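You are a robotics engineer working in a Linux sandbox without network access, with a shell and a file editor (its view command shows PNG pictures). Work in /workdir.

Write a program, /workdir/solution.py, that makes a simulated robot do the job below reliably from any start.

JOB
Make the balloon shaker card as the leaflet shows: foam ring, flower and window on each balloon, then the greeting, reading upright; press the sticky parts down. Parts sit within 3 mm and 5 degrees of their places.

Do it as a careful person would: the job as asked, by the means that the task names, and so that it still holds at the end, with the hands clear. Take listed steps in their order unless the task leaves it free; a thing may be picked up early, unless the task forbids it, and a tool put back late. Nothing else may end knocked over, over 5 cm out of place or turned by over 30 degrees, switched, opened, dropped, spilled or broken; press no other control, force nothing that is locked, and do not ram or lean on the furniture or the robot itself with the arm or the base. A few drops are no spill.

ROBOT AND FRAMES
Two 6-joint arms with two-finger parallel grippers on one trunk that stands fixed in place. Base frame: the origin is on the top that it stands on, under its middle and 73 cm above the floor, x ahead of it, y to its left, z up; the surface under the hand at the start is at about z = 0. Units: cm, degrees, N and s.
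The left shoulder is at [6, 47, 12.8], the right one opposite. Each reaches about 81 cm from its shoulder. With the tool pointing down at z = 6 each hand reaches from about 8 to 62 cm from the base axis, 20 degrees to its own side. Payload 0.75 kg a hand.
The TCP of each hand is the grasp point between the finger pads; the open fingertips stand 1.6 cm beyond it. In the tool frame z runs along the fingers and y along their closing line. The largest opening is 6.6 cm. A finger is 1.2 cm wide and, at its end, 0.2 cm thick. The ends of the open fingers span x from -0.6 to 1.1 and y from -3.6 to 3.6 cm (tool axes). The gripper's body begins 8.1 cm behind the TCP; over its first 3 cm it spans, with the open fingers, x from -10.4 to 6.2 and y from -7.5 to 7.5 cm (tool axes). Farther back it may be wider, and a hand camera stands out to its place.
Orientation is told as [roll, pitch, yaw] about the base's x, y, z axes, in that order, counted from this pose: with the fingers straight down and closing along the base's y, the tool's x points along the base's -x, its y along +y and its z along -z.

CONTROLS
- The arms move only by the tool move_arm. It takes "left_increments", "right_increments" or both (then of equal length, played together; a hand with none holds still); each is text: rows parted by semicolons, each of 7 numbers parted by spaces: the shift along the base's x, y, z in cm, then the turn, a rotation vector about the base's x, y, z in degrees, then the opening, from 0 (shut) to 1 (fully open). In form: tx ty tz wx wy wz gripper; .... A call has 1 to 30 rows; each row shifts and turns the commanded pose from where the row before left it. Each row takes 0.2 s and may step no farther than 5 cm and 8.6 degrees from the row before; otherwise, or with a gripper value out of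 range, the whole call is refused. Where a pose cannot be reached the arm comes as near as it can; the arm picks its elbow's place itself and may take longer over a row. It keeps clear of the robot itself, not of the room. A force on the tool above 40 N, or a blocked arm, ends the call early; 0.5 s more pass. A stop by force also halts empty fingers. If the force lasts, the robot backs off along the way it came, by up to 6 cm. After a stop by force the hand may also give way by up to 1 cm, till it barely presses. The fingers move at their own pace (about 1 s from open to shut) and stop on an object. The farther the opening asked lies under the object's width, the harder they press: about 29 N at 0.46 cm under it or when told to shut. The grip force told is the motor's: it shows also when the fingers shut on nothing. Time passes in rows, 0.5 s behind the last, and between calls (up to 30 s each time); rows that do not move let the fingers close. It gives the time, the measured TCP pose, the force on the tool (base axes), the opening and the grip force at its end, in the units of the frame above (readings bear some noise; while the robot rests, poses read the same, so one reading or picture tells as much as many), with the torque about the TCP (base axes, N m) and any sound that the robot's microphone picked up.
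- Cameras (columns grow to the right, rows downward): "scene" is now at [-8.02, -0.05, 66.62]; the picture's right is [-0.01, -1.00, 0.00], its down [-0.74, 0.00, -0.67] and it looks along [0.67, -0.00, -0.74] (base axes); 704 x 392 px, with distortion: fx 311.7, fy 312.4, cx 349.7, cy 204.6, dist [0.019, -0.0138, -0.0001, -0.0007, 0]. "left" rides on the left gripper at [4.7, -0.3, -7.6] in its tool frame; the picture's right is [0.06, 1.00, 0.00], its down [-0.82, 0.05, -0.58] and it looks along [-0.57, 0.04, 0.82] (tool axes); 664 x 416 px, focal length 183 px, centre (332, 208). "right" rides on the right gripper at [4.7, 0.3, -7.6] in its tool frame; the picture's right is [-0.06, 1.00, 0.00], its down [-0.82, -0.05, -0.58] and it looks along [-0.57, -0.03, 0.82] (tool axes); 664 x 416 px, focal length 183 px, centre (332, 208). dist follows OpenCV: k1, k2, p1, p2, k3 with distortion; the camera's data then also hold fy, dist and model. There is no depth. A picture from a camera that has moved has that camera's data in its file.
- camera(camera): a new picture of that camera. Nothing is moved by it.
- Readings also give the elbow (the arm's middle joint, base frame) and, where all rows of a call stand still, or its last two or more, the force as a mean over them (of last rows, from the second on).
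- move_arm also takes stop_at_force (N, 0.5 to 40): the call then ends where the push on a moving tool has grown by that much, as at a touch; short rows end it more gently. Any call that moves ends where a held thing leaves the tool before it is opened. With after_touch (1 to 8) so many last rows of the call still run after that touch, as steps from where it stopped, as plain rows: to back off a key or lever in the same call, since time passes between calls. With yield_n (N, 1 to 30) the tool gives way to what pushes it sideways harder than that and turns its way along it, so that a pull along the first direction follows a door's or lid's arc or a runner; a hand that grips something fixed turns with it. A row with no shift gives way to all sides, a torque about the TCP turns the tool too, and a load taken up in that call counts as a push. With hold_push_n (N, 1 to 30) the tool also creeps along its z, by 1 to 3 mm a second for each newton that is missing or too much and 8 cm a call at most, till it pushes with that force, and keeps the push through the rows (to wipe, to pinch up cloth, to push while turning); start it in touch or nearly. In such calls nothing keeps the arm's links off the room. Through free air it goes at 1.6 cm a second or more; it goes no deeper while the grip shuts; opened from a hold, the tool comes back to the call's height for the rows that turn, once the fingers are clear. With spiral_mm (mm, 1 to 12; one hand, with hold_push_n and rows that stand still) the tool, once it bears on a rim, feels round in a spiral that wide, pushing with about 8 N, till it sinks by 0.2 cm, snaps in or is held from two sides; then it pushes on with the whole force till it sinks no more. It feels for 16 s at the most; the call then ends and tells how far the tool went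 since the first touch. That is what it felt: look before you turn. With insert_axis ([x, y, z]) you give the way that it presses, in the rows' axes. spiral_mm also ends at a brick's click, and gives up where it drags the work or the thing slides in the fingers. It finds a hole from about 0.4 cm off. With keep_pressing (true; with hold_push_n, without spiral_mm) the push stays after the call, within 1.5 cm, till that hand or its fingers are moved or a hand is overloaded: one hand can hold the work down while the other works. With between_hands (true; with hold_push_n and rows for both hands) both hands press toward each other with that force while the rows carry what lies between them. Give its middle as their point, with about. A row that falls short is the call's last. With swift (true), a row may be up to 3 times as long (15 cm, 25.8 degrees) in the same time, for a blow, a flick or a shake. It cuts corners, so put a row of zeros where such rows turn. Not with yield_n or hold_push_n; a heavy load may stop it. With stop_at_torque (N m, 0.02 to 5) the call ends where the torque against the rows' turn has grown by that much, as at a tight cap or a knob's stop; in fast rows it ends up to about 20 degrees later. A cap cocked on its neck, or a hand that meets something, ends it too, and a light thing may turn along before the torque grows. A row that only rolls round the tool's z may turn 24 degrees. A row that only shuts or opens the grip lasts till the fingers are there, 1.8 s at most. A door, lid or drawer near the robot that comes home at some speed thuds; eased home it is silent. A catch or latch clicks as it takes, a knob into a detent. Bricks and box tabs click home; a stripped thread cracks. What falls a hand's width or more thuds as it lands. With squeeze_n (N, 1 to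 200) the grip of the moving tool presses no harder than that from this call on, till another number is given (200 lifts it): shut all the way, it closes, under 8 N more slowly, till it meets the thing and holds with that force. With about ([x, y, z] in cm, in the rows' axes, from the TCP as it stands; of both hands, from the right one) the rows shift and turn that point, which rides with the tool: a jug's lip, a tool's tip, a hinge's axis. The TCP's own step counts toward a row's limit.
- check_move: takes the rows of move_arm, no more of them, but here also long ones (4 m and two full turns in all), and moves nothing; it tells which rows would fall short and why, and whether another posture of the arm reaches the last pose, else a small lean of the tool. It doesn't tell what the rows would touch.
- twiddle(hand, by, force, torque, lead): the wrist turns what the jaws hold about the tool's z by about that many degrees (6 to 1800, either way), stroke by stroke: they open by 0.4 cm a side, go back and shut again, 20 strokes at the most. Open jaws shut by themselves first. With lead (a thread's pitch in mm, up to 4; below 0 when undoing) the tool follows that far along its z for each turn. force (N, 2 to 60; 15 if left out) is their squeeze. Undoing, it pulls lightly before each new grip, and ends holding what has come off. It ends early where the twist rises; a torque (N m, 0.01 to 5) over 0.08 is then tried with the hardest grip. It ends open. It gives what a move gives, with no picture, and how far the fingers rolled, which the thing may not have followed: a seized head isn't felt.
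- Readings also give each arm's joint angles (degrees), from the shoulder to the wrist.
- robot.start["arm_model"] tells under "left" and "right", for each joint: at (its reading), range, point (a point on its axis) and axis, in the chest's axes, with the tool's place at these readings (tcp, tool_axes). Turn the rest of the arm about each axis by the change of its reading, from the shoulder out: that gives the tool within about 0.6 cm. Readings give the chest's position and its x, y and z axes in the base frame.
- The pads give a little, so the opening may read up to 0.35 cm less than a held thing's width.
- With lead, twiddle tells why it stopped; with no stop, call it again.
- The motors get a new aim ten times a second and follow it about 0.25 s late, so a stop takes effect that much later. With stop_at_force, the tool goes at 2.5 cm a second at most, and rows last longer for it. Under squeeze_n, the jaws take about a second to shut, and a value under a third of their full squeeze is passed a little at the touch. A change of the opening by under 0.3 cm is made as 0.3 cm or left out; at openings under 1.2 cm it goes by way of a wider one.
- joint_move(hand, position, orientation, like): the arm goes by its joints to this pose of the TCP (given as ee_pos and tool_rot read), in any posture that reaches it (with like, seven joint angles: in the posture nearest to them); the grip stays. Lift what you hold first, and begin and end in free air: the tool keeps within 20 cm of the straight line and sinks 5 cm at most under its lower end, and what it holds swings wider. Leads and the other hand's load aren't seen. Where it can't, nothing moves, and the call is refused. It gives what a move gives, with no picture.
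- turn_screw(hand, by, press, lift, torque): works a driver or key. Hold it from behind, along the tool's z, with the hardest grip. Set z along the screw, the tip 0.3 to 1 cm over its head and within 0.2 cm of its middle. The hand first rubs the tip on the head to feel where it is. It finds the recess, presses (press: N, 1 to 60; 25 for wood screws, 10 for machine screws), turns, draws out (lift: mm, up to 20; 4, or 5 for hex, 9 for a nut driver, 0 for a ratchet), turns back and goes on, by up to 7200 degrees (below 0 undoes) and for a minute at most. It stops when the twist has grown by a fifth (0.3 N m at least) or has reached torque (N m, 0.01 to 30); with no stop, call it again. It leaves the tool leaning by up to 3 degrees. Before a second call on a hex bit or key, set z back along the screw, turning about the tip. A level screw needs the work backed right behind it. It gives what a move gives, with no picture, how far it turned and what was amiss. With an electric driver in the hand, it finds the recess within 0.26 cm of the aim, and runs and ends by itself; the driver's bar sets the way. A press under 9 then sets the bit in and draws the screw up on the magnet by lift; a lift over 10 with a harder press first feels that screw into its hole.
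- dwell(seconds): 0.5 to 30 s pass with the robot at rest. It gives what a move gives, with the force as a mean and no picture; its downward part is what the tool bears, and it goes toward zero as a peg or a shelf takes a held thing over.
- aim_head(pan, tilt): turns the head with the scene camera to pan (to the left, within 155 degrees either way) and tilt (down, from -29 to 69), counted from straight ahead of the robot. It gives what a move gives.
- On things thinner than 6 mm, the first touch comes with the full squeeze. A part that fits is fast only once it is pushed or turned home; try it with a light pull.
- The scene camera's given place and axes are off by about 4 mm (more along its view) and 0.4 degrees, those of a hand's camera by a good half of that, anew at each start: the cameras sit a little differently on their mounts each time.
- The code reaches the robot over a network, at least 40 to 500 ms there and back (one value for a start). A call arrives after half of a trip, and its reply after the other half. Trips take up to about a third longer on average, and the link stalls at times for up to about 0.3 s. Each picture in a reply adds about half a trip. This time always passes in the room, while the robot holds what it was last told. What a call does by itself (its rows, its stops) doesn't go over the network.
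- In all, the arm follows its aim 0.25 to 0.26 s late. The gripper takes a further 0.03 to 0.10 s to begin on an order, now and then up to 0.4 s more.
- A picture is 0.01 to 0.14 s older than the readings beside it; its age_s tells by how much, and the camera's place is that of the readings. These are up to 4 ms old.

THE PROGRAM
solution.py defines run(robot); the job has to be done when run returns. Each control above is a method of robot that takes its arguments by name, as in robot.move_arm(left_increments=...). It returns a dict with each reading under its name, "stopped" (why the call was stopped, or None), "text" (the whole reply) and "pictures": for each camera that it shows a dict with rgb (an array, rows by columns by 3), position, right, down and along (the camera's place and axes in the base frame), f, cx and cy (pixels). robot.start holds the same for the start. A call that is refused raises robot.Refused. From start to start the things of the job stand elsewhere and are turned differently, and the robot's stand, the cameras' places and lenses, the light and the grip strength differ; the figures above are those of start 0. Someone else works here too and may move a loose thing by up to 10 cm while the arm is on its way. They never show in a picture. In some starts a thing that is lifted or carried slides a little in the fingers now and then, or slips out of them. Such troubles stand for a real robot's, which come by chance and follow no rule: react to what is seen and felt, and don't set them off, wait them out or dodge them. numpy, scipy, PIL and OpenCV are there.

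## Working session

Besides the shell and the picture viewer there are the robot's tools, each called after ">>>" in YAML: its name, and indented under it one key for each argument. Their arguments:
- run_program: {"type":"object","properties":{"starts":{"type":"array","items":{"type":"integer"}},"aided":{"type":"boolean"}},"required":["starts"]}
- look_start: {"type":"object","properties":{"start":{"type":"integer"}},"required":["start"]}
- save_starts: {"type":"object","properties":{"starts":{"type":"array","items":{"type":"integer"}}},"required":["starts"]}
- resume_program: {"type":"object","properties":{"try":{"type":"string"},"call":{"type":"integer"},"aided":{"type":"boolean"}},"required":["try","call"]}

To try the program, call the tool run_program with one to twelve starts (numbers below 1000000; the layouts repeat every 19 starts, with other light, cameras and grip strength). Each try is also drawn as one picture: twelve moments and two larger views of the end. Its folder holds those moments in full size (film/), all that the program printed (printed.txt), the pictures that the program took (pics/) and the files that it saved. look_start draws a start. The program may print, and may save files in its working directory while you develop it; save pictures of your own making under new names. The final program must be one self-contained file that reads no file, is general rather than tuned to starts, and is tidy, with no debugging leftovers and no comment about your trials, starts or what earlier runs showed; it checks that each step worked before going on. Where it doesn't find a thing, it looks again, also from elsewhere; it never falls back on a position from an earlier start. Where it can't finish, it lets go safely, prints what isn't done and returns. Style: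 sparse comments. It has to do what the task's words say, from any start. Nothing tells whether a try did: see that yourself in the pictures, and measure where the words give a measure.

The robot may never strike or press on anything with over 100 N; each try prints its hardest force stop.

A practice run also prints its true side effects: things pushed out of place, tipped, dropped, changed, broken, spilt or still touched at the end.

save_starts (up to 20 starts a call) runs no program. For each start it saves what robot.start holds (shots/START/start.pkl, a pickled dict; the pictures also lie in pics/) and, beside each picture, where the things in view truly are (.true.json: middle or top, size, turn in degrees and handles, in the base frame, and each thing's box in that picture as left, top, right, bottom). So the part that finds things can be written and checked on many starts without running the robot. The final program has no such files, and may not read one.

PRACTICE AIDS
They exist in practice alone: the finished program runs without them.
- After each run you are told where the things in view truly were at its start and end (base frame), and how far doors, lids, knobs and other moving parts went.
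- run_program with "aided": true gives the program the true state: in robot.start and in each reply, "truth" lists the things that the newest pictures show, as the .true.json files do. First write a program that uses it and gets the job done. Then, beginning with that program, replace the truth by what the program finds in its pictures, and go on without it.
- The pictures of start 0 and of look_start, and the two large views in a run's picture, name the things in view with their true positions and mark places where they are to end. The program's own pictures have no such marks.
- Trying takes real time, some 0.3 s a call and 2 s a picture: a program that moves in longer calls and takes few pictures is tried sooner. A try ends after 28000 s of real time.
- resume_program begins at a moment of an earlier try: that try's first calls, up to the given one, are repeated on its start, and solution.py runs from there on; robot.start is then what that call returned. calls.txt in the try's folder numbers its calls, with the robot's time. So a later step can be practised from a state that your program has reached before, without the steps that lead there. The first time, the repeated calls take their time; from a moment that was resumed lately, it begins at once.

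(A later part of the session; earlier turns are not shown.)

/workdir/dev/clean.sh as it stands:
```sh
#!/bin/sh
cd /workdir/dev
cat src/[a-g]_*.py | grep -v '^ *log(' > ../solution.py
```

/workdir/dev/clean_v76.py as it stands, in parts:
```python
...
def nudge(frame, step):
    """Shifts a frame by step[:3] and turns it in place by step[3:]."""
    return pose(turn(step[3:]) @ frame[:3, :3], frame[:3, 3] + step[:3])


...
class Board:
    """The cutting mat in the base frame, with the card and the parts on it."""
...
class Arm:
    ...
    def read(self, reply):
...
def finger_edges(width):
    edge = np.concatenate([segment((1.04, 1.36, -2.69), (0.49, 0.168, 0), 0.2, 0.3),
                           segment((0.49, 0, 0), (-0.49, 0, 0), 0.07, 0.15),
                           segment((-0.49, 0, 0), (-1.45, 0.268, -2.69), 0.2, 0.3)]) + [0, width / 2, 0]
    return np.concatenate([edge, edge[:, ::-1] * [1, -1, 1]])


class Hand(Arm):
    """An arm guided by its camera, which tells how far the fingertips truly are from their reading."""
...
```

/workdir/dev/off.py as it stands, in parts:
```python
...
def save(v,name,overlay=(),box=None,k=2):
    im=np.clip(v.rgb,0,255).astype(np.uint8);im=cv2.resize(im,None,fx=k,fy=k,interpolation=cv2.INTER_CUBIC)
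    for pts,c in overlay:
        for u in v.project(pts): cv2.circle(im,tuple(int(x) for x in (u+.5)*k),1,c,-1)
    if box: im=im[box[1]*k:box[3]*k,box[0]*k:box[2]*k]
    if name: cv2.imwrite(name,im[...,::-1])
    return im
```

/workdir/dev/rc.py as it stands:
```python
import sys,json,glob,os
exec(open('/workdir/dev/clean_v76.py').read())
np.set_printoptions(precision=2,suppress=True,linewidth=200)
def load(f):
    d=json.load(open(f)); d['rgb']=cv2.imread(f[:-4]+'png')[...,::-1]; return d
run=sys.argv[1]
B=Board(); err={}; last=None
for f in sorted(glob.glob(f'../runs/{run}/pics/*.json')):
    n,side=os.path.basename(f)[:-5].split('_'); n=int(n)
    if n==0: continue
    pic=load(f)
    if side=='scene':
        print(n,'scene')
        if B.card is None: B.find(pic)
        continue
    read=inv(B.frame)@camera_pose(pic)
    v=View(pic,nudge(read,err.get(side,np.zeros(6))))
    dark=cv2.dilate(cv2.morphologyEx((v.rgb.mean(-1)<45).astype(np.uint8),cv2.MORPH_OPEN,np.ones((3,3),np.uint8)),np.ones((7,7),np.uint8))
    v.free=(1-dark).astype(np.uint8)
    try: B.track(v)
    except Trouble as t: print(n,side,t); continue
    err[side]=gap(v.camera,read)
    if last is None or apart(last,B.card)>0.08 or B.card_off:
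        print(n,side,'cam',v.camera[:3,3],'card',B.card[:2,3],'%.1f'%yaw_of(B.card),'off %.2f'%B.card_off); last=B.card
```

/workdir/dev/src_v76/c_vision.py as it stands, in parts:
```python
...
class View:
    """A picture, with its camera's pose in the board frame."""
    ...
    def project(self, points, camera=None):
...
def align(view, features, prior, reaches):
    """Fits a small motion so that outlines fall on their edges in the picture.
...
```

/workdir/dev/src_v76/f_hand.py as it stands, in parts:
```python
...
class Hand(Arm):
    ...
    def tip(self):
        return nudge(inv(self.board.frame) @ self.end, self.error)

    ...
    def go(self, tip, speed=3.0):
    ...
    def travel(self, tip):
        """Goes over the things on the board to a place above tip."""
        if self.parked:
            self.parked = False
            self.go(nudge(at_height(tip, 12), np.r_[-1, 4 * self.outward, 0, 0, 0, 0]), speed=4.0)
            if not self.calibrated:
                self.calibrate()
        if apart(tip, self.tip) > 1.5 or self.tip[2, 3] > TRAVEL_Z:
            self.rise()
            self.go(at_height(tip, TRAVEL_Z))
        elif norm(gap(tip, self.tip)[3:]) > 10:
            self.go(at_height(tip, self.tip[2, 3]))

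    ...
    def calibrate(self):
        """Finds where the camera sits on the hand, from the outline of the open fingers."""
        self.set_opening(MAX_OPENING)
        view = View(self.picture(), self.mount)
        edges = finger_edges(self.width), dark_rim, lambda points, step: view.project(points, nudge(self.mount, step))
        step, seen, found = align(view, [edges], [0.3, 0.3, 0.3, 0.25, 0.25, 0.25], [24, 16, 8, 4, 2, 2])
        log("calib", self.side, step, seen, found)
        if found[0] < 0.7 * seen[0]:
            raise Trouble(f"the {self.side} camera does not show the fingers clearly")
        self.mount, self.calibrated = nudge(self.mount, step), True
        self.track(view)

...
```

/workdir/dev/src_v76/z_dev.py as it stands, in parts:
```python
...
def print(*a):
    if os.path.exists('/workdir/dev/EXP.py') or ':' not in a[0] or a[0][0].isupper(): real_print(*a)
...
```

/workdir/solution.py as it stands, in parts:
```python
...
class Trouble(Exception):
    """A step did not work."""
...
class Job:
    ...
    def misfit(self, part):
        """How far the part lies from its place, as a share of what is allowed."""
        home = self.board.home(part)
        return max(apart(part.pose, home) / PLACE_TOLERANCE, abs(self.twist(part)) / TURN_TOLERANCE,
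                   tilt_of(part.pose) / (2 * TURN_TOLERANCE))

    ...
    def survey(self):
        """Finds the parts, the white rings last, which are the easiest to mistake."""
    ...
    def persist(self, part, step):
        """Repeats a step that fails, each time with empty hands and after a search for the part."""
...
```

```bash
cd /workdir/dev; sed -e "s/^    if last is None or.*/    if True:/" -e "s/print(n,side,'cam'.*/print(n,side,'cam',v.camera[:3,3],'err',err[side]); last=B.card/" rc.py > re_.py; python3 re_.py 076_start1213 | awk 'NR<=60 || NR%6==0'
```

```text
4 scene
8 left cam [-1.32 23.89 20.9 ] err [-0.19  0.88  0.51  1.34 -0.21 -2.02]
13 left cam [-0.33 19.76 15.36] err [-0.18  0.9   0.46  1.33 -0.22 -2.15]
17 left cam [-0.5  19.08 14.85] err [-0.18  0.92  0.45  1.33 -0.27 -2.17]
19 left cam [-0.5  19.08 14.86] err [-0.19  0.92  0.44  1.31 -0.29 -2.17]
21 left cam [-0.5  18.94 12.67] err [-0.21  0.92  0.44  1.42 -0.3  -2.18]
27 left cam [-0.44 18.98 11.85] err [-0.16  0.93  0.44  1.28 -0.18 -2.2 ]
30 left cam [-0.13 18.85 12.07] err [ 0.46  0.93 -0.58  0.2  -0.23 -2.89]
34 left cam [-2.43  8.68 16.04] err [ 0.64  0.5   0.38  1.46 -0.62 -3.2 ]
43 left cam [-2.39  8.97 14.78] err [ 0.71  0.5   0.35  1.35 -0.71 -3.28]
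47 left cam [-1.31 13.75 15.1 ] err [ 0.84  0.48  0.39  1.32 -0.49 -3.38]
50 left cam [ 0.28 18.83 15.26] err [ 0.93  0.4   0.46  1.38 -0.33 -3.4 ]
54 left cam [ 1.47 18.21 15.55] err [ 0.93  0.39  0.46  1.15 -0.27 -3.37]
56 left cam [ 1.58 18.38 13.38] err [ 0.96  0.39  0.43  1.16 -0.22 -3.44]
64 left cam [ 1.32 18.33 15.42] err [ 0.95  0.36  0.46  1.16 -0.26 -3.35]
67 left cam [-2.86  9.49 14.79] err [ 0.71  0.52  0.38  1.34 -0.7  -3.28]
71 left cam [-2.82  9.41 11.8 ] err [ 0.74  0.53  0.35  1.33 -0.67 -3.33]
74 left cam [-2.75  9.34 11.3 ] err [ 0.78  0.54  0.34  1.38 -0.6  -3.36]
78 left cam [-2.77  9.38 13.57] err [ 0.72  0.51  0.35  1.31 -0.64 -3.33]
83 left cam [-1.13  9.61 12.82] err [ 0.79  0.4   0.4   1.38 -0.74 -3.35]
120 right cam [ -8.98 -22.72  20.46] err [ 0.17  0.45  0.11  0.86  1.08 -1.24]
123 right cam [ -8.3  -18.69  15.17] err [ 0.26  0.46  0.08  0.77  1.04 -1.39]
125 right cam [ -8.09 -18.79  12.69] err [ 0.28  0.43  0.11  0.72  1.03 -1.52]
133 right cam [ -8.28 -18.75  12.01] err [ 0.29  0.41  0.09  0.71  1.06 -1.51]
136 right cam [ -8.49 -18.82  15.29] err [ 0.25  0.44  0.09  0.8   1.02 -1.34]
138 right cam [-1.59 -4.72 15.24] err [ 0.5   0.18  0.07  0.93  0.95 -0.94]
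141 right cam [-1.73 -4.42 12.02] err [ 0.52  0.21  0.06  0.89  0.92 -1.05]
145 right cam [-1.69 -4.42 11.49] err [ 0.52  0.21  0.07  0.91  0.91 -1.06]
148 right cam [-1.75 -4.44 13.36] err [ 0.52  0.19  0.03  0.93  0.89 -1.  ]
155 left cam [-1.17  7.73 20.82] err [ 0.64  0.4   0.39  1.33 -0.86 -3.11]
160 left cam [-0.22  3.81 12.79] err [ 0.63  0.43  0.37  1.4  -0.91 -3.14]
171 left cam [-7.68 27.18 15.39] err [ 1.16  0.67  0.43  1.37 -0.3  -3.5 ]
173 left cam [-8.69 27.21 12.84] err [ 1.19  0.7   0.43  1.41 -0.28 -3.58]
181 left cam [-8.69 27.12 15.05] err [ 1.17  0.69  0.44  1.38 -0.3  -3.51]
183 left cam [-4.31 -1.18 14.56] err [ 0.46  0.59  0.28  1.26 -1.02 -3.04]
185 left cam [-3.53 -1.24 11.57] err [ 0.5   0.6   0.27  1.25 -1.01 -3.14]
190 left cam [-3.48 -1.33 11.08] err [ 0.49  0.57  0.27  1.25 -0.96 -3.12]
193 left cam [-3.64 -1.54 13.84] err [ 0.46  0.59  0.26  1.24 -1.   -3.02]
202 right cam [-1.49 -9.85 12.85] err [ 0.4   0.31  0.06  0.61  1.05 -1.22]
213 right cam [-3.05 -9.52 15.27] err [ 0.42  0.29  0.08  0.75  0.97 -1.2 ]
220 left cam [-1.74  3.24 15.4 ] err [ 0.5   0.48  0.34  1.23 -0.98 -3.14]
223 left cam [-2.42  9.2  15.56] err [ 0.68  0.48  0.36  1.36 -0.74 -3.26]
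227 left cam [-7.91 34.68 15.86] err [ 1.32  0.67  0.53  1.29  0.11 -3.52]
229 left cam [-8.23 34.49 13.05] err [ 1.31  0.69  0.53  1.31  0.11 -3.58]
235 left cam [-8.29 34.36 15.52] err [ 1.35  0.69  0.53  1.3   0.16 -3.55]
237 left cam [-3.45  9.1  14.69] err [ 0.71  0.51  0.35  1.4  -0.69 -3.27]
242 left cam [-2.76  9.24 12.22] err [ 0.72  0.52  0.32  1.27 -0.81 -3.39]
248 left cam [-2.77  9.18 11.86] err [ 0.7   0.52  0.33  1.33 -0.71 -3.34]
252 left cam [-2.73  9.08 13.76] err [ 0.7   0.5   0.38  1.35 -0.76 -3.26]
259 right cam [ -0.48 -34.3   15.24] err [ 0.02  0.24  0.1   1.19  0.73 -1.4 ]
261 right cam [ -0.26 -34.3   12.76] err [ 0.03  0.21  0.07  1.22  0.75 -1.51]
267 right cam [ -0.21 -34.47  15.31] err [ 0.03  0.22  0.11  1.29  0.79 -1.45]
269 right cam [-1.44 -4.54 14.56] err [ 0.48  0.19  0.05  0.96  0.89 -0.94]
272 right cam [-1.6  -4.62 12.05] err [ 0.53  0.19  0.07  0.95  0.91 -1.03]
277 right cam [-1.66 -4.61 11.55] err [ 0.52  0.18  0.07  0.96  0.89 -1.04]
281 right cam [-1.74 -4.61 13.74] err [ 0.49  0.19  0.07  0.88  0.91 -1.02]
288 left cam [ 0.19 35.13 15.3 ] err [ 1.25  0.49  0.49  1.08  0.18 -3.52]
290 left cam [-0.79 35.   12.59] err [ 1.23  0.54  0.46  1.06  0.17 -3.56]
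296 left cam [-0.66 34.89 15.07] err [ 1.23  0.52  0.49  1.14  0.1  -3.52]
298 left cam [-4.07 -1.18 14.16] err [ 0.45  0.58  0.28  1.3  -1.04 -3.02]
325 left cam [-1.6   3.2  15.17] err [ 0.52  0.5   0.32  1.21 -0.98 -3.16]
350 right cam [ -0.86 -28.83  14.16] err [ 0.14  0.24  0.18  1.03  0.68 -1.36]
383 left cam [-0.19 27.34 15.72] err [ 1.1   0.45  0.48  1.31 -0.09 -3.48]
404 left cam [-1.94  3.42 13.4 ] err [ 0.53  0.53  0.31  1.26 -0.96 -3.18]
437 right cam [-3.05 -9.72 12.1 ] err [ 0.49  0.27  0.1   0.77  1.11 -1.28]
467 left cam [-2.59  9.41 15.54] err [ 0.69  0.47  0.37  1.37 -0.75 -3.26]
490 right cam [-7.41 -4.38 11.4 ] err [ 0.52  0.4  -0.    0.62  1.15 -1.15]
529 left cam [-1.86  3.28 15.77] err [ 0.51  0.53  0.31  1.23 -0.99 -3.13]
```

```bash
cd /workdir/dev; cat src/c_vision.py | sed -n 1,130p; cat > cal.py <<'E'
import sys,json,glob,os
exec(open(os.environ.get('SRC','/workdir/dev/clean_v76.py')).read())
np.set_printoptions(precision=2,suppress=True,linewidth=200)
def load(f):
    d=json.load(open(f)); d['rgb']=cv2.imread(f[:-4]+'png')[...,::-1]; return d
def mount0(side):
    s=1 if side=='left' else -1
    right=np.array([0.06*s,1,0]); along=np.array([-0.57,0.04 if s>0 else -0.03,0.82])
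    return right,along
import pickle
st=pickle.load(open('/workdir/shots/0/start.pkl','rb'))
class R: start=st
M={s:Hand(R,s,Board()).mount for s in ('left','right')}
def cal(f,side,width=6.59):
    view=View(load(f),M[side]); mount=M[side]
    edges = finger_edges(width), dark_rim, lambda points, step: view.project(points, nudge(mount, step))
    step, seen, found = align(view, [edges], [0.3, 0.3, 0.3, 0.25, 0.25, 0.25], [24, 16, 8, 4, 2, 2])
    return step,found[0]/seen[0],view,nudge(mount,step)
if __name__=='__main__':
  for run in sorted(glob.glob('../runs/076*')+glob.glob('../runs/070*')):
    for side in ('left','right'):
        fs=sorted(glob.glob(f'{run}/pics/*_{side}.json'))
        out=[]
        for f in fs[:2]+([g for g in fs if '013_' in g or '155_' in g] if '1213' in run and side=='left' else []):
            step,r,_,_=cal(f,side); out.append(f'{os.path.basename(f)[:3]} {r:.2f} {step}')
        print(run[-4:],side[0],' | '.join(out))
E
python3 cal.py
```

```text
# ---------------------------------------------------------------- vision

FIXED = 0.01  # prior for what is known not to change
LEVEL_PRIOR = [0.3, 0.3, FIXED, FIXED, FIXED, 5]
TILTED_PRIOR = [0.3, 0.3, 0.2, 8, 8, 5]
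WIDE_REACHES = (8, 5, 3, 2, 2)
COLOURED_LAYER = {"flower": (0.14, 0.2), "greeting": (0.22, 0.25)}  # heights over the underside


def camera_pose(picture):
    axes = np.transpose([picture["right"], picture["down"], picture["along"]])
    return pose(Rotation.from_matrix(axes).as_matrix(), picture["position"])


class View:
    """A picture, with its camera's pose in the board frame."""

    def __init__(self, picture, camera):
        self.rgb = np.asarray(picture["rgb"], np.float32)
        self.focal = np.array([picture["f"], picture.get("fy", picture["f"])])
        self.centre = np.array([picture["cx"], picture["cy"]]) - 0.5
        self.dist = picture.get("dist")
        self.camera = camera
        self.free = np.ones(self.rgb.shape[:2], np.uint8)

    def project(self, points, camera=None):
        camera = self.camera if camera is None else camera
        local = (points - camera[:3, 3]) @ camera[:3, :3]
        xy = local[..., :2] / np.maximum(local[..., 2:], 0.05)
        if self.dist is not None:
            r2 = np.minimum((xy ** 2).sum(-1, keepdims=True), 3.0)
            xy = xy * (1 + self.dist[0] * r2 + self.dist[1] * r2 ** 2)
        return xy * self.focal + self.centre

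    def sample(self, uv, image=None):
        image = self.rgb if image is None else image
        if not len(uv):
            raise Trouble("the picture shows nothing to go by")
        grid = np.clip(uv, -9, 9999).astype(np.float32).reshape(len(uv), -1, 2)
        return cv2.remap(image, grid, None, cv2.INTER_LINEAR).reshape(uv.shape[:-1] + image.shape[2:])

    def sees(self, uv):
        return self.sample(uv, self.free) > 0

    def hide(self, points, margin=3):
        outline = np.clip(self.project(points), -5000, 5000).astype(np.int32)
        cv2.fillPoly(self.free, [outline], 0)
        cv2.polylines(self.free, [outline], True, 0, 2 * margin)

    def balance(self, points):
        """Scales the colours so that the mat at these points is mid grey."""
        uv = self.project(points)
        seen = self.sample(uv)[self.sees(uv)]
        if len(seen) > 10:
            tints = tint_of(seen)
            alike = norm(tints[:, None] - tints, axis=-1) < 0.025
            self.rgb = self.rgb * (130 / (np.median(seen[alike[alike.sum(1).argmax()]], axis=0) + 1))

    def match(self, measure, depth, centre, span, size, scale, yaws=(0.0,)):
        """Slides a shape over a level plane; returns its best pose and how far it stands out there."""
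        band = 0.25 + 1.5 / scale
        rim = int((size + band) * scale)
        x, y = (np.arange(-n, n + 1) / scale for n in (np.multiply(span, scale).astype(int) + rim))
        points = np.stack(np.meshgrid(x, y, [0], indexing="ij"), -1)[:, :, 0] + centre
        uv = self.project(points)
        seen = self.sees(uv).astype(np.float32)
        image = measure(self.sample(uv)) * seen
        stencil = np.stack(np.mgrid[-rim:rim + 1, -rim:rim + 1], -1) / scale

        def mean(mask):
            mask = mask.astype(np.float32) / np.float32(mask.sum())
            total, cover = (cv2.matchTemplate(layer, mask, cv2.TM_CCORR) for layer in (image, seen))
            return total / np.where(cover > 0.5, cover, np.nan)

        best, found = -1.0, flat(centre)
        for yaw in yaws:
            outside = depth(stencil @ turn(UP * yaw)[:2, :2])
            inner, outer = mean((outside < 0) & (outside > -2 * band)), mean((outside > 0.1) & (outside < band))
            score = np.nan_to_num((inner - outer) / (np.abs(inner) + np.abs(outer) + 0.3), nan=-1)
            i, j = np.unravel_index(score.argmax(), score.shape)
            if score[i, j] > best:
                best, found = score[i, j], flat(points[i + rim, j + rim], yaw)
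        return found, float(best)

    def seek(self, uv, reach, respond):
        """Looks across each point of a projected outline for the peak of respond(colour profile)."""
        tangent = uv[:, 1] - uv[:, 0]
        tangent /= norm(tangent, axis=1, keepdims=True) + 1e-9
        normal = tangent[:, ::-1] * [-1, 1]
        offsets = np.arange(-2 * reach - 8, 2 * reach + 9) / 2
        across = uv[:, :1] + offsets[:, None] * normal[:, None]
        profile = sum(self.sample(across + k * tangent[:, None]) for k in (-1, 0, 1)) / 3
        free = cv2.erode(self.sample(across, self.free), np.ones((1, 7), np.uint8))
        response = (respond(profile) * free)[:, 7:-7]
        best = response[:, 1:-1].argmax(1) + 1
        a, b, c = (response[np.arange(len(uv)), best + k] for k in (-1, 0, 1))
        peak = (b >= a) & (b >= c) & (a > 0) & (c > 0)
        offset = offsets[7:-7][best] + 0.25 * (a - c) / np.minimum(a - 2 * b + c, -1e-6) * peak
        return normal, offset, np.clip(b, 0, 1) * peak


def slope(signal, sigma=1.5):
    return gaussian_filter1d(signal, sigma, axis=1, order=1) * sigma * 2.5


def ridge(signal):
    middle = gaussian_filter1d(signal, 1.3, axis=1)
    left, right = np.roll(middle, 5, 1), np.roll(middle, -5, 1)
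    return middle - (left + right) / 2 - np.abs(left - right) * 0.3


def soft(response, half):
    response = np.maximum(response, 0)
    return response / (response + half)


def blueness(rgb):
    return np.log((rgb[..., 2] + 10) / (rgb[..., 0] + 10))


def lightness(rgb):
    return np.log(np.clip(rgb.mean(-1), 100, 220))


def mat_rim(profile):
    return soft(-slope(blueness(profile), 2.0) - 0.15, 0.4)


1101 l 000 1.00 [ 0.13  0.14  0.09 -0.02  0.   -0.03] | 008 1.00 [ 0.13  0.15  0.09 -0.02  0.    0.  ]
1101 r 000 1.00 [-0.36  0.01 -0.16 -0.04 -0.05  0.08] | 042 1.00 [-0.36  0.   -0.15 -0.04 -0.05  0.08]
1102 l 000 1.00 [ 0.07  0.14 -0.29  0.02 -0.02 -0.08] | 008 1.00 [ 0.08  0.14 -0.31  0.02 -0.02 -0.07]
1102 r 000 1.00 [-0.03 -0.14  0.05  0.04 -0.   -0.05] | 058 0.94 [-0.03 -0.13  0.06  0.03 -0.01 -0.04]
1103 l 000 0.94 [ 0.32  0.18  0.13 -0.01  0.03 -0.04] | 009 1.00 [ 0.33  0.18  0.11 -0.01  0.03 -0.04]
1103 r 000 0.98 [-0.29 -0.18 -0.38  0.02 -0.05  0.02] | 059 0.95 [-0.29 -0.17 -0.36  0.03 -0.06  0.01]
1104 l 000 0.92 [-0.08 -0.03 -0.5  -0.01 -0.03 -0.  ] | 009 0.98 [-0.07 -0.03 -0.5  -0.01 -0.04  0.01]
1104 r 000 1.00 [-0.26 -0.06  0.06 -0.04 -0.02  0.09] | 056 0.95 [-0.26 -0.06  0.08 -0.04 -0.03  0.09]
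1105 l 000 0.91 [-0.43  0.15  0.24  0.   -0.04 -0.06] | 009 1.00 [-0.42  0.16  0.23  0.01 -0.03 -0.06]
1105 r 000 1.00 [-0.22  0.15 -0.03 -0.01 -0.03 -0.02] | 049 1.00 [-0.23  0.14  0.    0.01 -0.04 -0.04]
1106 l 000 0.98 [-0.31  0.16  0.06 -0.01 -0.03 -0.05] | 009 0.98 [-0.3   0.16  0.04  0.   -0.03 -0.05]
1106 r 000 1.00 [-0.2  -0.53  0.27  0.1  -0.01 -0.03] | 068 1.00 [-0.2  -0.54  0.28  0.11 -0.01 -0.05]
1107 l 000 1.00 [-0.09  0.01  0.19  0.04 -0.   -0.08] | 008 1.00 [-0.08  0.02  0.19  0.04 -0.01 -0.06]
1107 r 000 1.00 [ 0.05  0.14 -0.29  0.01 -0.01 -0.03] | 059 0.95 [ 0.06  0.13 -0.29  0.05 -0.02 -0.1 ]
1108 l 000 1.00 [-0.38 -0.04  0.13  0.03 -0.03 -0.07] | 009 0.94 [-0.37 -0.04  0.11  0.03 -0.03 -0.05]
1108 r 000 0.98 [-0.37 -0.23  0.03  0.   -0.03  0.06] | 063 0.97 [-0.36 -0.24  0.06  0.03 -0.04  0.01]
1109 l 000 0.98 [-0.25  0.09  0.2  -0.03 -0.02  0.01] | 008 1.00 [-0.24  0.09  0.18 -0.02 -0.02  0.01]
1109 r 000 1.00 [-0.06  0.05  0.13 -0.02  0.    0.04] | 057 0.97 [-0.06  0.05  0.13 -0.   -0.01  0.01]
1110 l 000 0.86 [ 0.01  0.43 -0.16 -0.   -0.01 -0.09] | 009 1.00 [ 0.    0.43 -0.18  0.03 -0.02 -0.16]
1110 r 000 0.98 [-0.24 -0.04  0.02  0.05 -0.04 -0.06] | 059 0.95 [-0.24 -0.05  0.03  0.05 -0.04 -0.07]
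1111 l 000 1.00 [ 0.02 -0.18 -0.19 -0.   -0.01  0.02] | 009 1.00 [ 0.02 -0.18 -0.2   0.01 -0.01  0.02]
1111 r 000 1.00 [-0.06 -0.3   0.03 -0.01 -0.    0.09] | 062 0.94 [-0.05 -0.29  0.02 -0.01 -0.01  0.1 ]
1112 l 000 0.95 [ 0.1  -0.02 -0.23  0.01 -0.01 -0.03] | 009 1.00 [ 0.11 -0.01 -0.24  0.02 -0.01 -0.03]
1112 r 000 0.98 [-0.28 -0.23  0.47 -0.01 -0.    0.08] | 062 0.98 [-0.28 -0.24  0.48  0.   -0.01  0.05]
1208 l 000 1.00 [-0.24  0.16  0.03 -0.06 -0.02  0.05] | 008 1.00 [-0.24  0.16  0.01 -0.05 -0.02  0.04]
1208 r 000 0.89 [-0.24 -0.11 -0.18 -0.02 -0.03  0.06] | 058 0.92 [-0.24 -0.11 -0.16 -0.01 -0.04  0.05]
1209 l 000 1.00 [-0.15  0.21 -0.15 -0.01 -0.02 -0.05] | 008 0.92 [-0.13  0.21 -0.18 -0.03 -0.02 -0.02]
1209 r 000 1.00 [-0.1   0.05 -0.15  0.02 -0.02 -0.04] | 058 0.95 [-0.1   0.04 -0.13  0.04 -0.02 -0.08]
1210 l 000 0.98 [ 0.11 -0.12  0.25  0.04  0.02 -0.05] | 008 1.00 [ 0.12 -0.12  0.24  0.06  0.02 -0.07]
1210 r 000 0.92 [-0.05  0.02 -0.32  0.02 -0.03  0.  ] | 059 0.98 [-0.05  0.02 -0.31  0.04 -0.04 -0.04]
1211 l 000 1.00 [-0.07  0.2  -0.11  0.01 -0.02 -0.08] | 009 1.00 [-0.07  0.2  -0.12  0.02 -0.02 -0.08]
1211 r 000 1.00 [ 0.19  0.02 -0.34  0.03 -0.01 -0.03] | 058 0.95 [ 0.19  0.02 -0.34  0.04 -0.02 -0.05]
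1212 l 000 1.00 [ 0.03  0.23 -0.42 -0.07 -0.02  0.04] | 008 1.00 [ 0.04  0.24 -0.44 -0.06 -0.02  0.06]
1212 r 000 0.98 [-0.46 -0.33  0.14  0.05 -0.04  0.01] | 061 0.98 [-0.46 -0.34  0.15  0.06 -0.03 -0.02]
1213 l 000 1.00 [ 0.06  0.13 -0.41  0.04 -0.02 -0.12] | 008 0.70 [ 0.07  0.14 -0.39 -0.01 -0.02 -0.01] | 013 0.65 [ 0.07  0.15 -0.38 -0.02 -0.02  0.  ] | 155 1.00 [ 0.06  0.14 -0.42  0.06 -0.02 -0.15]
1213 r 000 1.00 [-0.34 -0.26 -0.14 -0.02 -0.05  0.09] | 120 1.00 [-0.34 -0.25 -0.13 -0.02 -0.05  0.09]
1214 l 000 1.00 [ 0.29  0.14 -0.55  0.03 -0.   -0.11] | 008 0.86 [ 0.28  0.15 -0.52 -0.   -0.01 -0.06]
1214 r 000 1.00 [-0.42 -0.3   0.13  0.09 -0.04 -0.05] | 045 1.00 [-0.42 -0.3   0.15  0.09 -0.04 -0.06]
1215 l 000 0.97 [-0.02 -0.03  0.14  0.01 -0.   -0.01] | 008 1.00 [-0.02 -0.03  0.14 -0.02  0.01  0.05]
1215 r 000 1.00 [ 0.08 -0.34 -0.23  0.03 -0.02  0.05] | 066 1.00 [ 0.08 -0.34 -0.22  0.04 -0.02  0.05]
1216 l 000 1.00 [-0.27 -0.16  0.05  0.05 -0.03 -0.05] | 008 1.00 [-0.26 -0.16  0.03  0.06 -0.03 -0.06]
1216 r 000 0.98 [-0.37  0.22  0.01 -0.05 -0.04  0.01] | 058 0.95 [-0.36  0.22  0.02 -0.03 -0.05 -0.01]
1217 l 000 1.00 [-0.08  0.29  0.24 -0.08  0.    0.04] | 009 0.80 [-0.07  0.28  0.19 -0.04 -0.   -0.02]
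1217 r 000 1.00 [-0.26  0.04 -0.16  0.02 -0.04 -0.03] | 068 0.92 [-0.26  0.04 -0.14  0.01 -0.05 -0.02]
1218 l 000 0.89 [-0.1   0.23 -0.2  -0.03 -0.03 -0.02] | 008 1.00 [-0.1   0.23 -0.21 -0.03 -0.03 -0.02]
1218 r 000 0.98 [-0.28 -0.11 -0.02  0.03 -0.03 -0.03] | 060 0.91 [-0.27 -0.11 -0.02  0.06 -0.04 -0.07]
1219 l 000 1.00 [ 0.1   0.06 -0.18 -0.09 -0.    0.1 ] | 008 1.00 [ 0.11  0.06 -0.2  -0.09 -0.01  0.11]
1219 r 000 1.00 [-0.07 -0.22 -0.48  0.09 -0.05 -0.08] | 045 1.00 [-0.07 -0.23 -0.47  0.1  -0.04 -0.09]
```

```bash
cd /workdir/dev; ls ../runs/076_start1215/pics/*.png | xargs -n1 basename | tr '\n' ' ' | cut -c1-2600
```

```text
000_left.png 000_right.png 000_scene.png 004_scene.png 008_left.png 012_left.png 014_left.png 020_left.png 028_left.png 030_left.png 033_left.png 035_left.png 043_left.png 045_left.png 048_left.png 052_left.png 054_left.png 058_left.png 066_right.png 071_right.png 085_right.png 087_right.png 094_right.png 096_right.png 100_right.png 104_right.png 108_right.png 113_right.png 126_right.png 128_right.png 135_right.png 138_right.png 142_right.png 147_right.png 149_right.png 152_right.png 157_right.png 170_right.png 173_right.png 177_right.png 183_left.png 186_left.png 191_left.png 193_left.png 197_left.png 200_left.png 203_left.png 211_right.png 213_right.png 220_right.png 222_right.png 225_right.png 230_right.png 233_right.png 241_left.png 243_left.png 248_left.png 250_left.png 254_left.png 256_left.png 259_left.png 267_right.png 269_right.png 272_right.png 274_right.png 277_right.png 279_right.png 282_right.png 284_right.png 290_right.png 292_right.png 295_right.png 297_right.png 300_right.png 305_right.png 308_right.png 311_right.png 313_right.png 318_right.png 323_right.png 330_right.png 333_right.png 337_right.png 339_right.png 344_right.png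 347_right.png 350_right.png 352_right.png 356_right.png 360_right.png 373_left.png 375_left.png 379_left.png 382_left.png 385_left.png 387_left.png 390_left.png 398_right.png 410_right.png 412_right.png 418_right.png 420_right.png 423_right.png 426_right.png 429_right.png 433_right.png 444_right.png 447_right.png 450_right.png 453_right.png 455_right.png 462_right.png 464_right.png 468_right.png 473_right.png 476_right.png 480_right.png 492_right.png 495_right.png 498_right.png 501_right.png 503_right.png 507_right.png 510_right.png 
```

```bash
cd /workdir/dev; python3 - <<'E'
from PIL import Image, ImageDraw
import glob,os
fs=[f for f in sorted(glob.glob('/workdir/runs/076_start1215/pics/*.png')) if 290<=int(os.path.basename(f)[:3])<=360]
W,H=360,270
im=Image.new('RGB',(W*5,H*4))
for i,f in enumerate(fs[:20]):
    t=Image.open(f).crop((152,10,512,280)); ImageDraw.Draw(t).text((4,4),os.path.basename(f),fill=(255,255,0)); im.paste(t,((i%5)*W,(i//5)*H))
im.save('/tmp/m1215.png')
E
```

```text
(no output)
```

View /tmp/m1215.png

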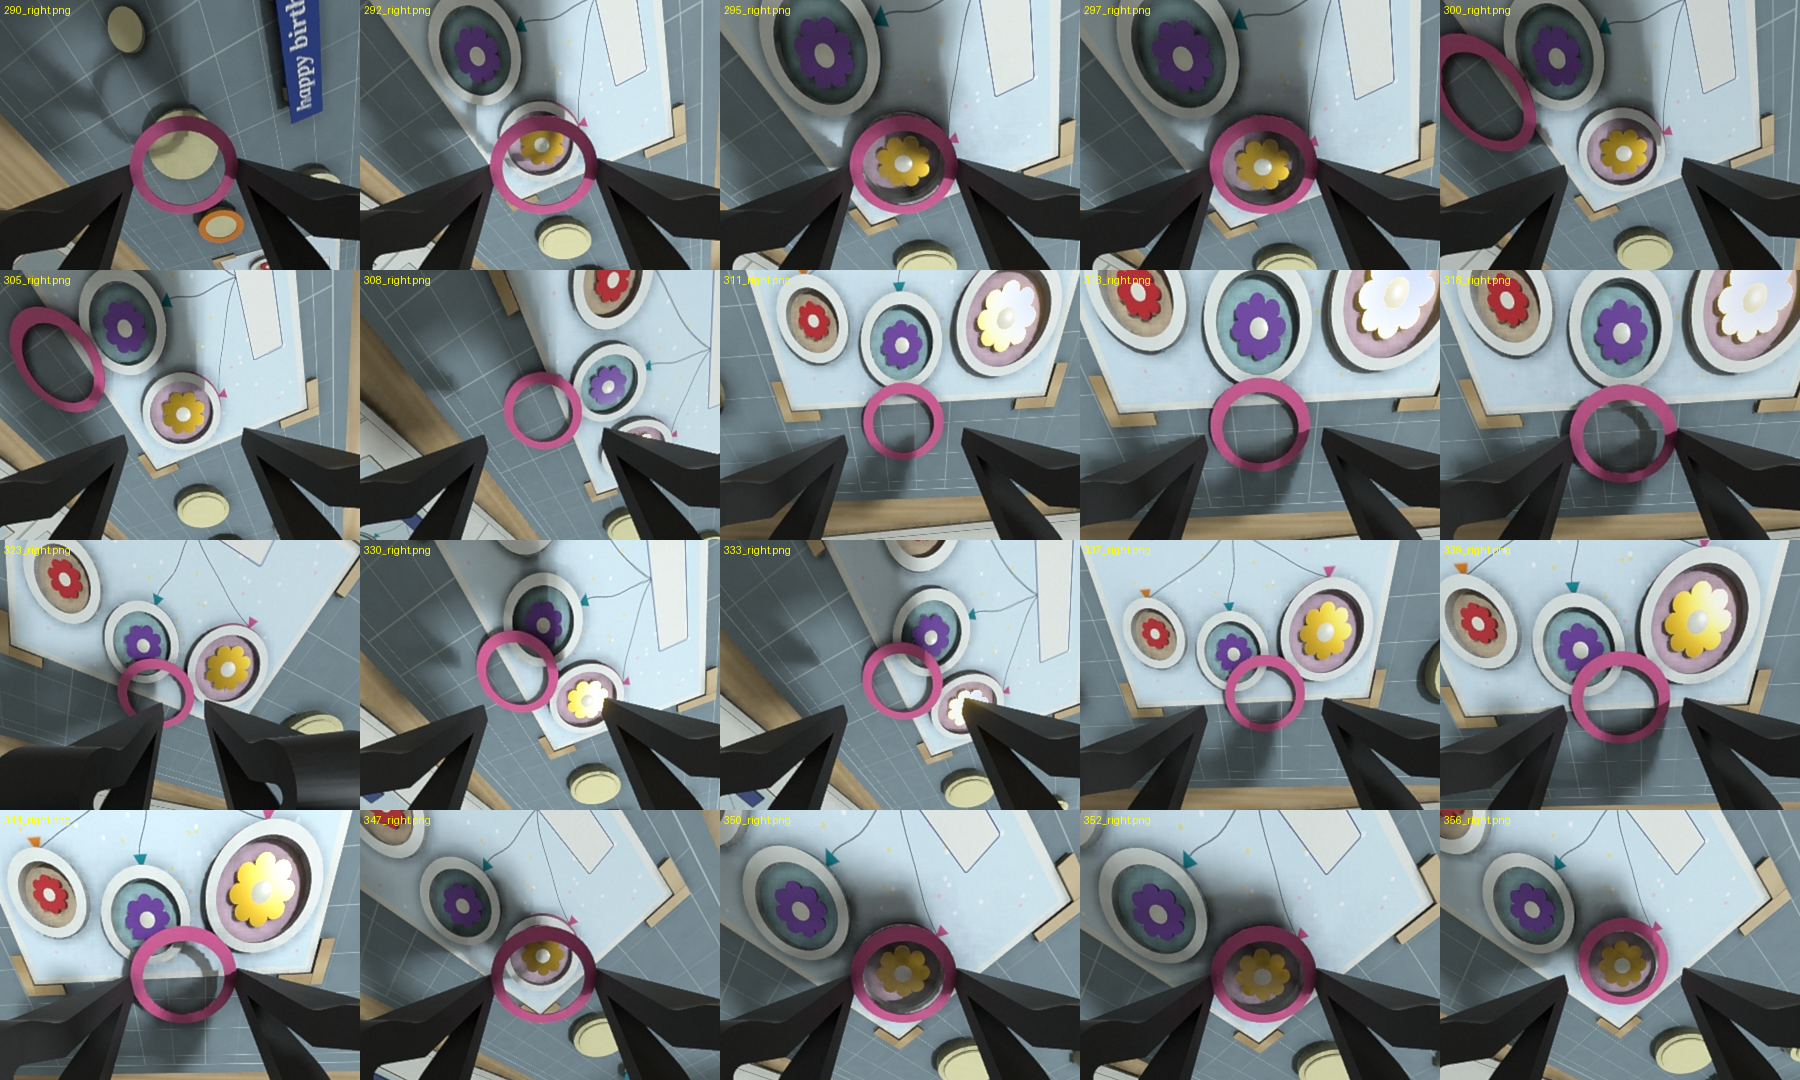

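```bash
cd /workdir/dev; python3 - <<'E'
p='/workdir/dev/src/f_hand.py'
s=open(p).read()
old='''        if self.parked:
            self.parked = False
            self.go(nudge'''
new='''        if self.parked or not self.calibrated:
            self.parked = False
            self.go(nudge'''
assert s.count(old)==1; s=s.replace(old,new)
old='found[0] < 0.7 * seen[0]'
assert s.count(old)==1; s=s.replace(old,'found[0] < 0.55 * seen[0]')
open(p,'w').write(s)
E
cat > EXP.py <<'E'
job = Job(robot); job.survey()
real = Hand.calibrate
fails = [2 if abs(robot.start['left_ee_pos'][1] - 5.63) < 0.02 else 0]
def calibrate(self):
    print('Calibrate at', robot.n, self.tip[:3, 3], 'forced failure' if fails[0] else '')
    if fails[0]:
        fails[0] -= 1
        raise Trouble('forced')
    real(self)
Hand.calibrate = calibrate
part = job.board.parts[0]
job.persist(part, job.mount)
print('Misfit', job.misfit(part), [h.calibrated for h in job.hands])
E
cat src/[a-z]_*.py > ../solution.py
```

```text
(no output)
```

>>> run_program:
  starts: [0,1213]
  aided: true

```text
start 0: the program ran to its end; ended at 68 s after 41 calls; force stops 0; side effects: none; picture: runs/077_start0/film.png
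truly, at the start (base frame, cm): large sticky foam ring middle [33.5, 15.5, 2.9], turned -90.0 degrees; gold flower charm middle [25.5, 31.0, 2.8], turned -90.0 degrees; pink balloon window middle [33.5, -23.0, 2.7], turned -90.0 degrees; medium sticky foam ring middle [25.5, -14.5, 2.9], turned -90.0 degrees; purple flower charm middle [33.5, -30.0, 2.8], turned -90.0 degrees; teal balloon window middle [33.5, 24.0, 2.7], turned -90.0 degrees; small sticky foam ring middle [25.5, 23.0, 2.9], turned -90.0 degrees; red flower charm middle [33.5, 31.0, 2.8], turned -90.0 degrees; orange balloon window middle [33.5, -14.5, 2.7], turned -90.0 degrees; blue greeting strip middle [25.5, -25.7, 2.8], turned -90.0 degrees; printed balloon card middle [29.2, 0.5, 1.8], turned -90.0 degrees; shaker card board middle [32.0, 0.5, 1.4], turned -90.0 degrees; shaker card leaflet middle [59.2, -0.8, 13.3], turned -82.0 degrees
truly, at the end (base frame, cm): large sticky foam ring middle [31.2, 5.8, 2.1], turned -91.0 degrees; gold flower charm middle [25.5, 31.0, 2.8], turned -90.0 degrees; pink balloon window middle [33.5, -23.0, 2.7], turned -90.0 degrees; medium sticky foam ring middle [25.5, -14.5, 2.9], turned -90.0 degrees; purple flower charm middle [33.5, -30.0, 2.8], turned -90.0 degrees; teal balloon window middle [33.5, 24.0, 2.7], turned -90.0 degrees; small sticky foam ring middle [25.5, 23.0, 2.9], turned -90.0 degrees; red flower charm middle [33.5, 31.0, 2.8], turned -90.0 degrees; orange balloon window middle [33.5, -14.5, 2.7], turned -90.0 degrees; blue greeting strip middle [25.5, -25.7, 2.8], turned -90.0 degrees; printed balloon card middle [29.2, 0.5, 1.8], turned -90.0 degrees; shaker card board middle [32.0, 0.5, 1.4], turned -90.0 degrees; shaker card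 leaflet middle [59.2, -0.8, 13.3], turned -82.0 degrees
Calibrate at 5 [ 0.57 19.11 11.09] forced failure
large ring: forced
Calibrate at 7 [ 0.87 19.01 11.82] forced failure
Calibrate at 12 [ 0.95 19.41 11.88] 
Misfit 0.23339239177122972 [True, False]

start 1213: the program ran to its end; ended at 49 s after 29 calls; force stops 0; side effects: none; picture: runs/077_start1213/film.png
truly, at the start (base frame, cm): large sticky foam ring middle [33.5, 15.5, 2.9], turned -90.0 degrees; gold flower charm middle [25.5, 31.0, 2.8], turned -90.0 degrees; pink balloon window middle [33.5, -23.0, 2.7], turned -90.0 degrees; medium sticky foam ring middle [25.5, -14.5, 2.9], turned -90.0 degrees; purple flower charm middle [33.5, -30.0, 2.8], turned -90.0 degrees; teal balloon window middle [33.5, 24.0, 2.7], turned -90.0 degrees; small sticky foam ring middle [25.5, 23.0, 2.9], turned -90.0 degrees; red flower charm middle [33.5, 31.0, 2.8], turned -90.0 degrees; orange balloon window middle [33.5, -14.5, 2.7], turned -90.0 degrees; blue greeting strip middle [25.5, -25.7, 2.8], turned -90.0 degrees; printed balloon card middle [29.2, 0.5, 1.8], turned -90.0 degrees; shaker card board middle [32.0, 0.5, 1.4], turned -90.0 degrees; shaker card leaflet middle [59.2, 2.5, 13.3], turned -92.0 degrees
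truly, at the end (base frame, cm): large sticky foam ring middle [31.2, 5.9, 2.1], turned -90.0 degrees; gold flower charm middle [25.5, 31.0, 2.8], turned -90.0 degrees; pink balloon window middle [33.5, -23.0, 2.7], turned -90.0 degrees; medium sticky foam ring middle [25.5, -14.5, 2.9], turned -90.0 degrees; purple flower charm middle [33.5, -30.0, 2.8], turned -90.0 degrees; teal balloon window middle [33.5, 24.0, 2.7], turned -90.0 degrees; small sticky foam ring middle [25.5, 23.0, 2.9], turned -90.0 degrees; red flower charm middle [33.5, 31.0, 2.8], turned -90.0 degrees; orange balloon window middle [33.5, -14.5, 2.7], turned -90.0 degrees; blue greeting strip middle [25.5, -25.7, 2.8], turned -90.0 degrees; printed balloon card middle [29.2, 0.5, 1.8], turned -90.0 degrees; shaker card board middle [32.0, 0.5, 1.4], turned -90.0 degrees; shaker card leaflet middle [59.2, 2.5, 13.3], turned -92.0 degrees
Calibrate at 5 [ 0.61 19.17 11.24] 
Misfit 0.17554842605686416 [True, False]
```

```bash
cd /workdir/dev; mv EXP.py EXP_cal.off; ./clean.sh; python3 lint.py; awk 'length>120' ../solution.py; python3 -m py_compile ../solution.py; diff clean_v76.py ../solution.py; cp ../solution.py clean_v78.py; cp -r src src_v78; grep -n "#" ../solution.py; grep -n "^import\|^from\|print(" ../solution.py
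```

```text
865c865
<         if self.parked:
---
>         if self.parked or not self.calibrated:
908c908
<         if found[0] < 0.7 * seen[0]:
---
>         if found[0] < 0.55 * seen[0]:
25:# ---------------------------------------------------------------- geometry
90:# An outline is an array of point pairs: a point on an edge and one just ahead, counterclockwise.
115:# ---------------------------------------------------------------- the kit
140:    tint: tuple  # against the mat's colour
145:    astray: bool = False  # it may lie tilted, and on anything
146:    stuck: bool = False  # it would not come off the card
223:# ---------------------------------------------------------------- vision
225:FIXED = 0.01  # prior for what is known not to change
229:COLOURED_LAYER = {"flower": (0.14, 0.2), "greeting": (0.22, 0.25)}  # heights over the underside
465:        self.card_off = 0.0  # how high the last hand view showed it lifted; infinite if it did not show
613:# ---------------------------------------------------------------- arms
616:TIP = pose(pos=(0.25, 0.0, 1.6))  # middle of the fingertips' ends in the tool frame
619:JOINT_PLAY = np.array([0.14, 0.85, 0.33, 0.12, 0.17, 0.11])  # half the dead band that friction leaves
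621:JOINT_STIFFNESS = np.array([7.0, 7.0, 8.0, 3.0, 3.0, 3.0])  # N cm per square degree
623:LEVEL_JOINTS = [0, 3, 4, 5]  # these hardly change the fingertips' height
829:        self.held = None  # the load's pose between the fingertips
830:        self.source = None  # where the fingertips took it up
944:        elif part.kind != "ring":  # white foam hardly shows over the white card
984:# ---------------------------------------------------------------- the job
986:GRIP_HEIGHT = {"ring": 0.15, "flower": 0.07, "window": -0.24, "greeting": 0.07}  # fingertips over the underside
987:GRIP_LEEWAY = {"ring": 0.15, "flower": 0.03, "window": 0.08, "greeting": 0.08}  # how much higher they may be
1002:    heading: float  # the part's yaw, as far as its symmetry allows
1003:    tip: np.ndarray  # the fingertips in the part's frame
1047:    # ------------------------------------------------------------ finding
1131:    # ------------------------------------------------------------ handling
1150:            # Leaning fingers hold the part near their lowest corners.
1250:            # Lifting a sticky part that has touched down would pull at what lies under it.
6:from contextlib import suppress
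7:from dataclasses import dataclass
8:from itertools import groupby, product
10:import cv2
11:import numpy as np
12:from scipy.ndimage import gaussian_filter1d
13:from scipy.optimize import linprog
14:from scipy.spatial.transform import Rotation
1290:                print(f"{part.name}: {trouble}")
1359:        print("Not in place: " + ", ".join(undone) if undone else "The card is finished.")
1367:        print(f"Stopped: {trouble}")
```

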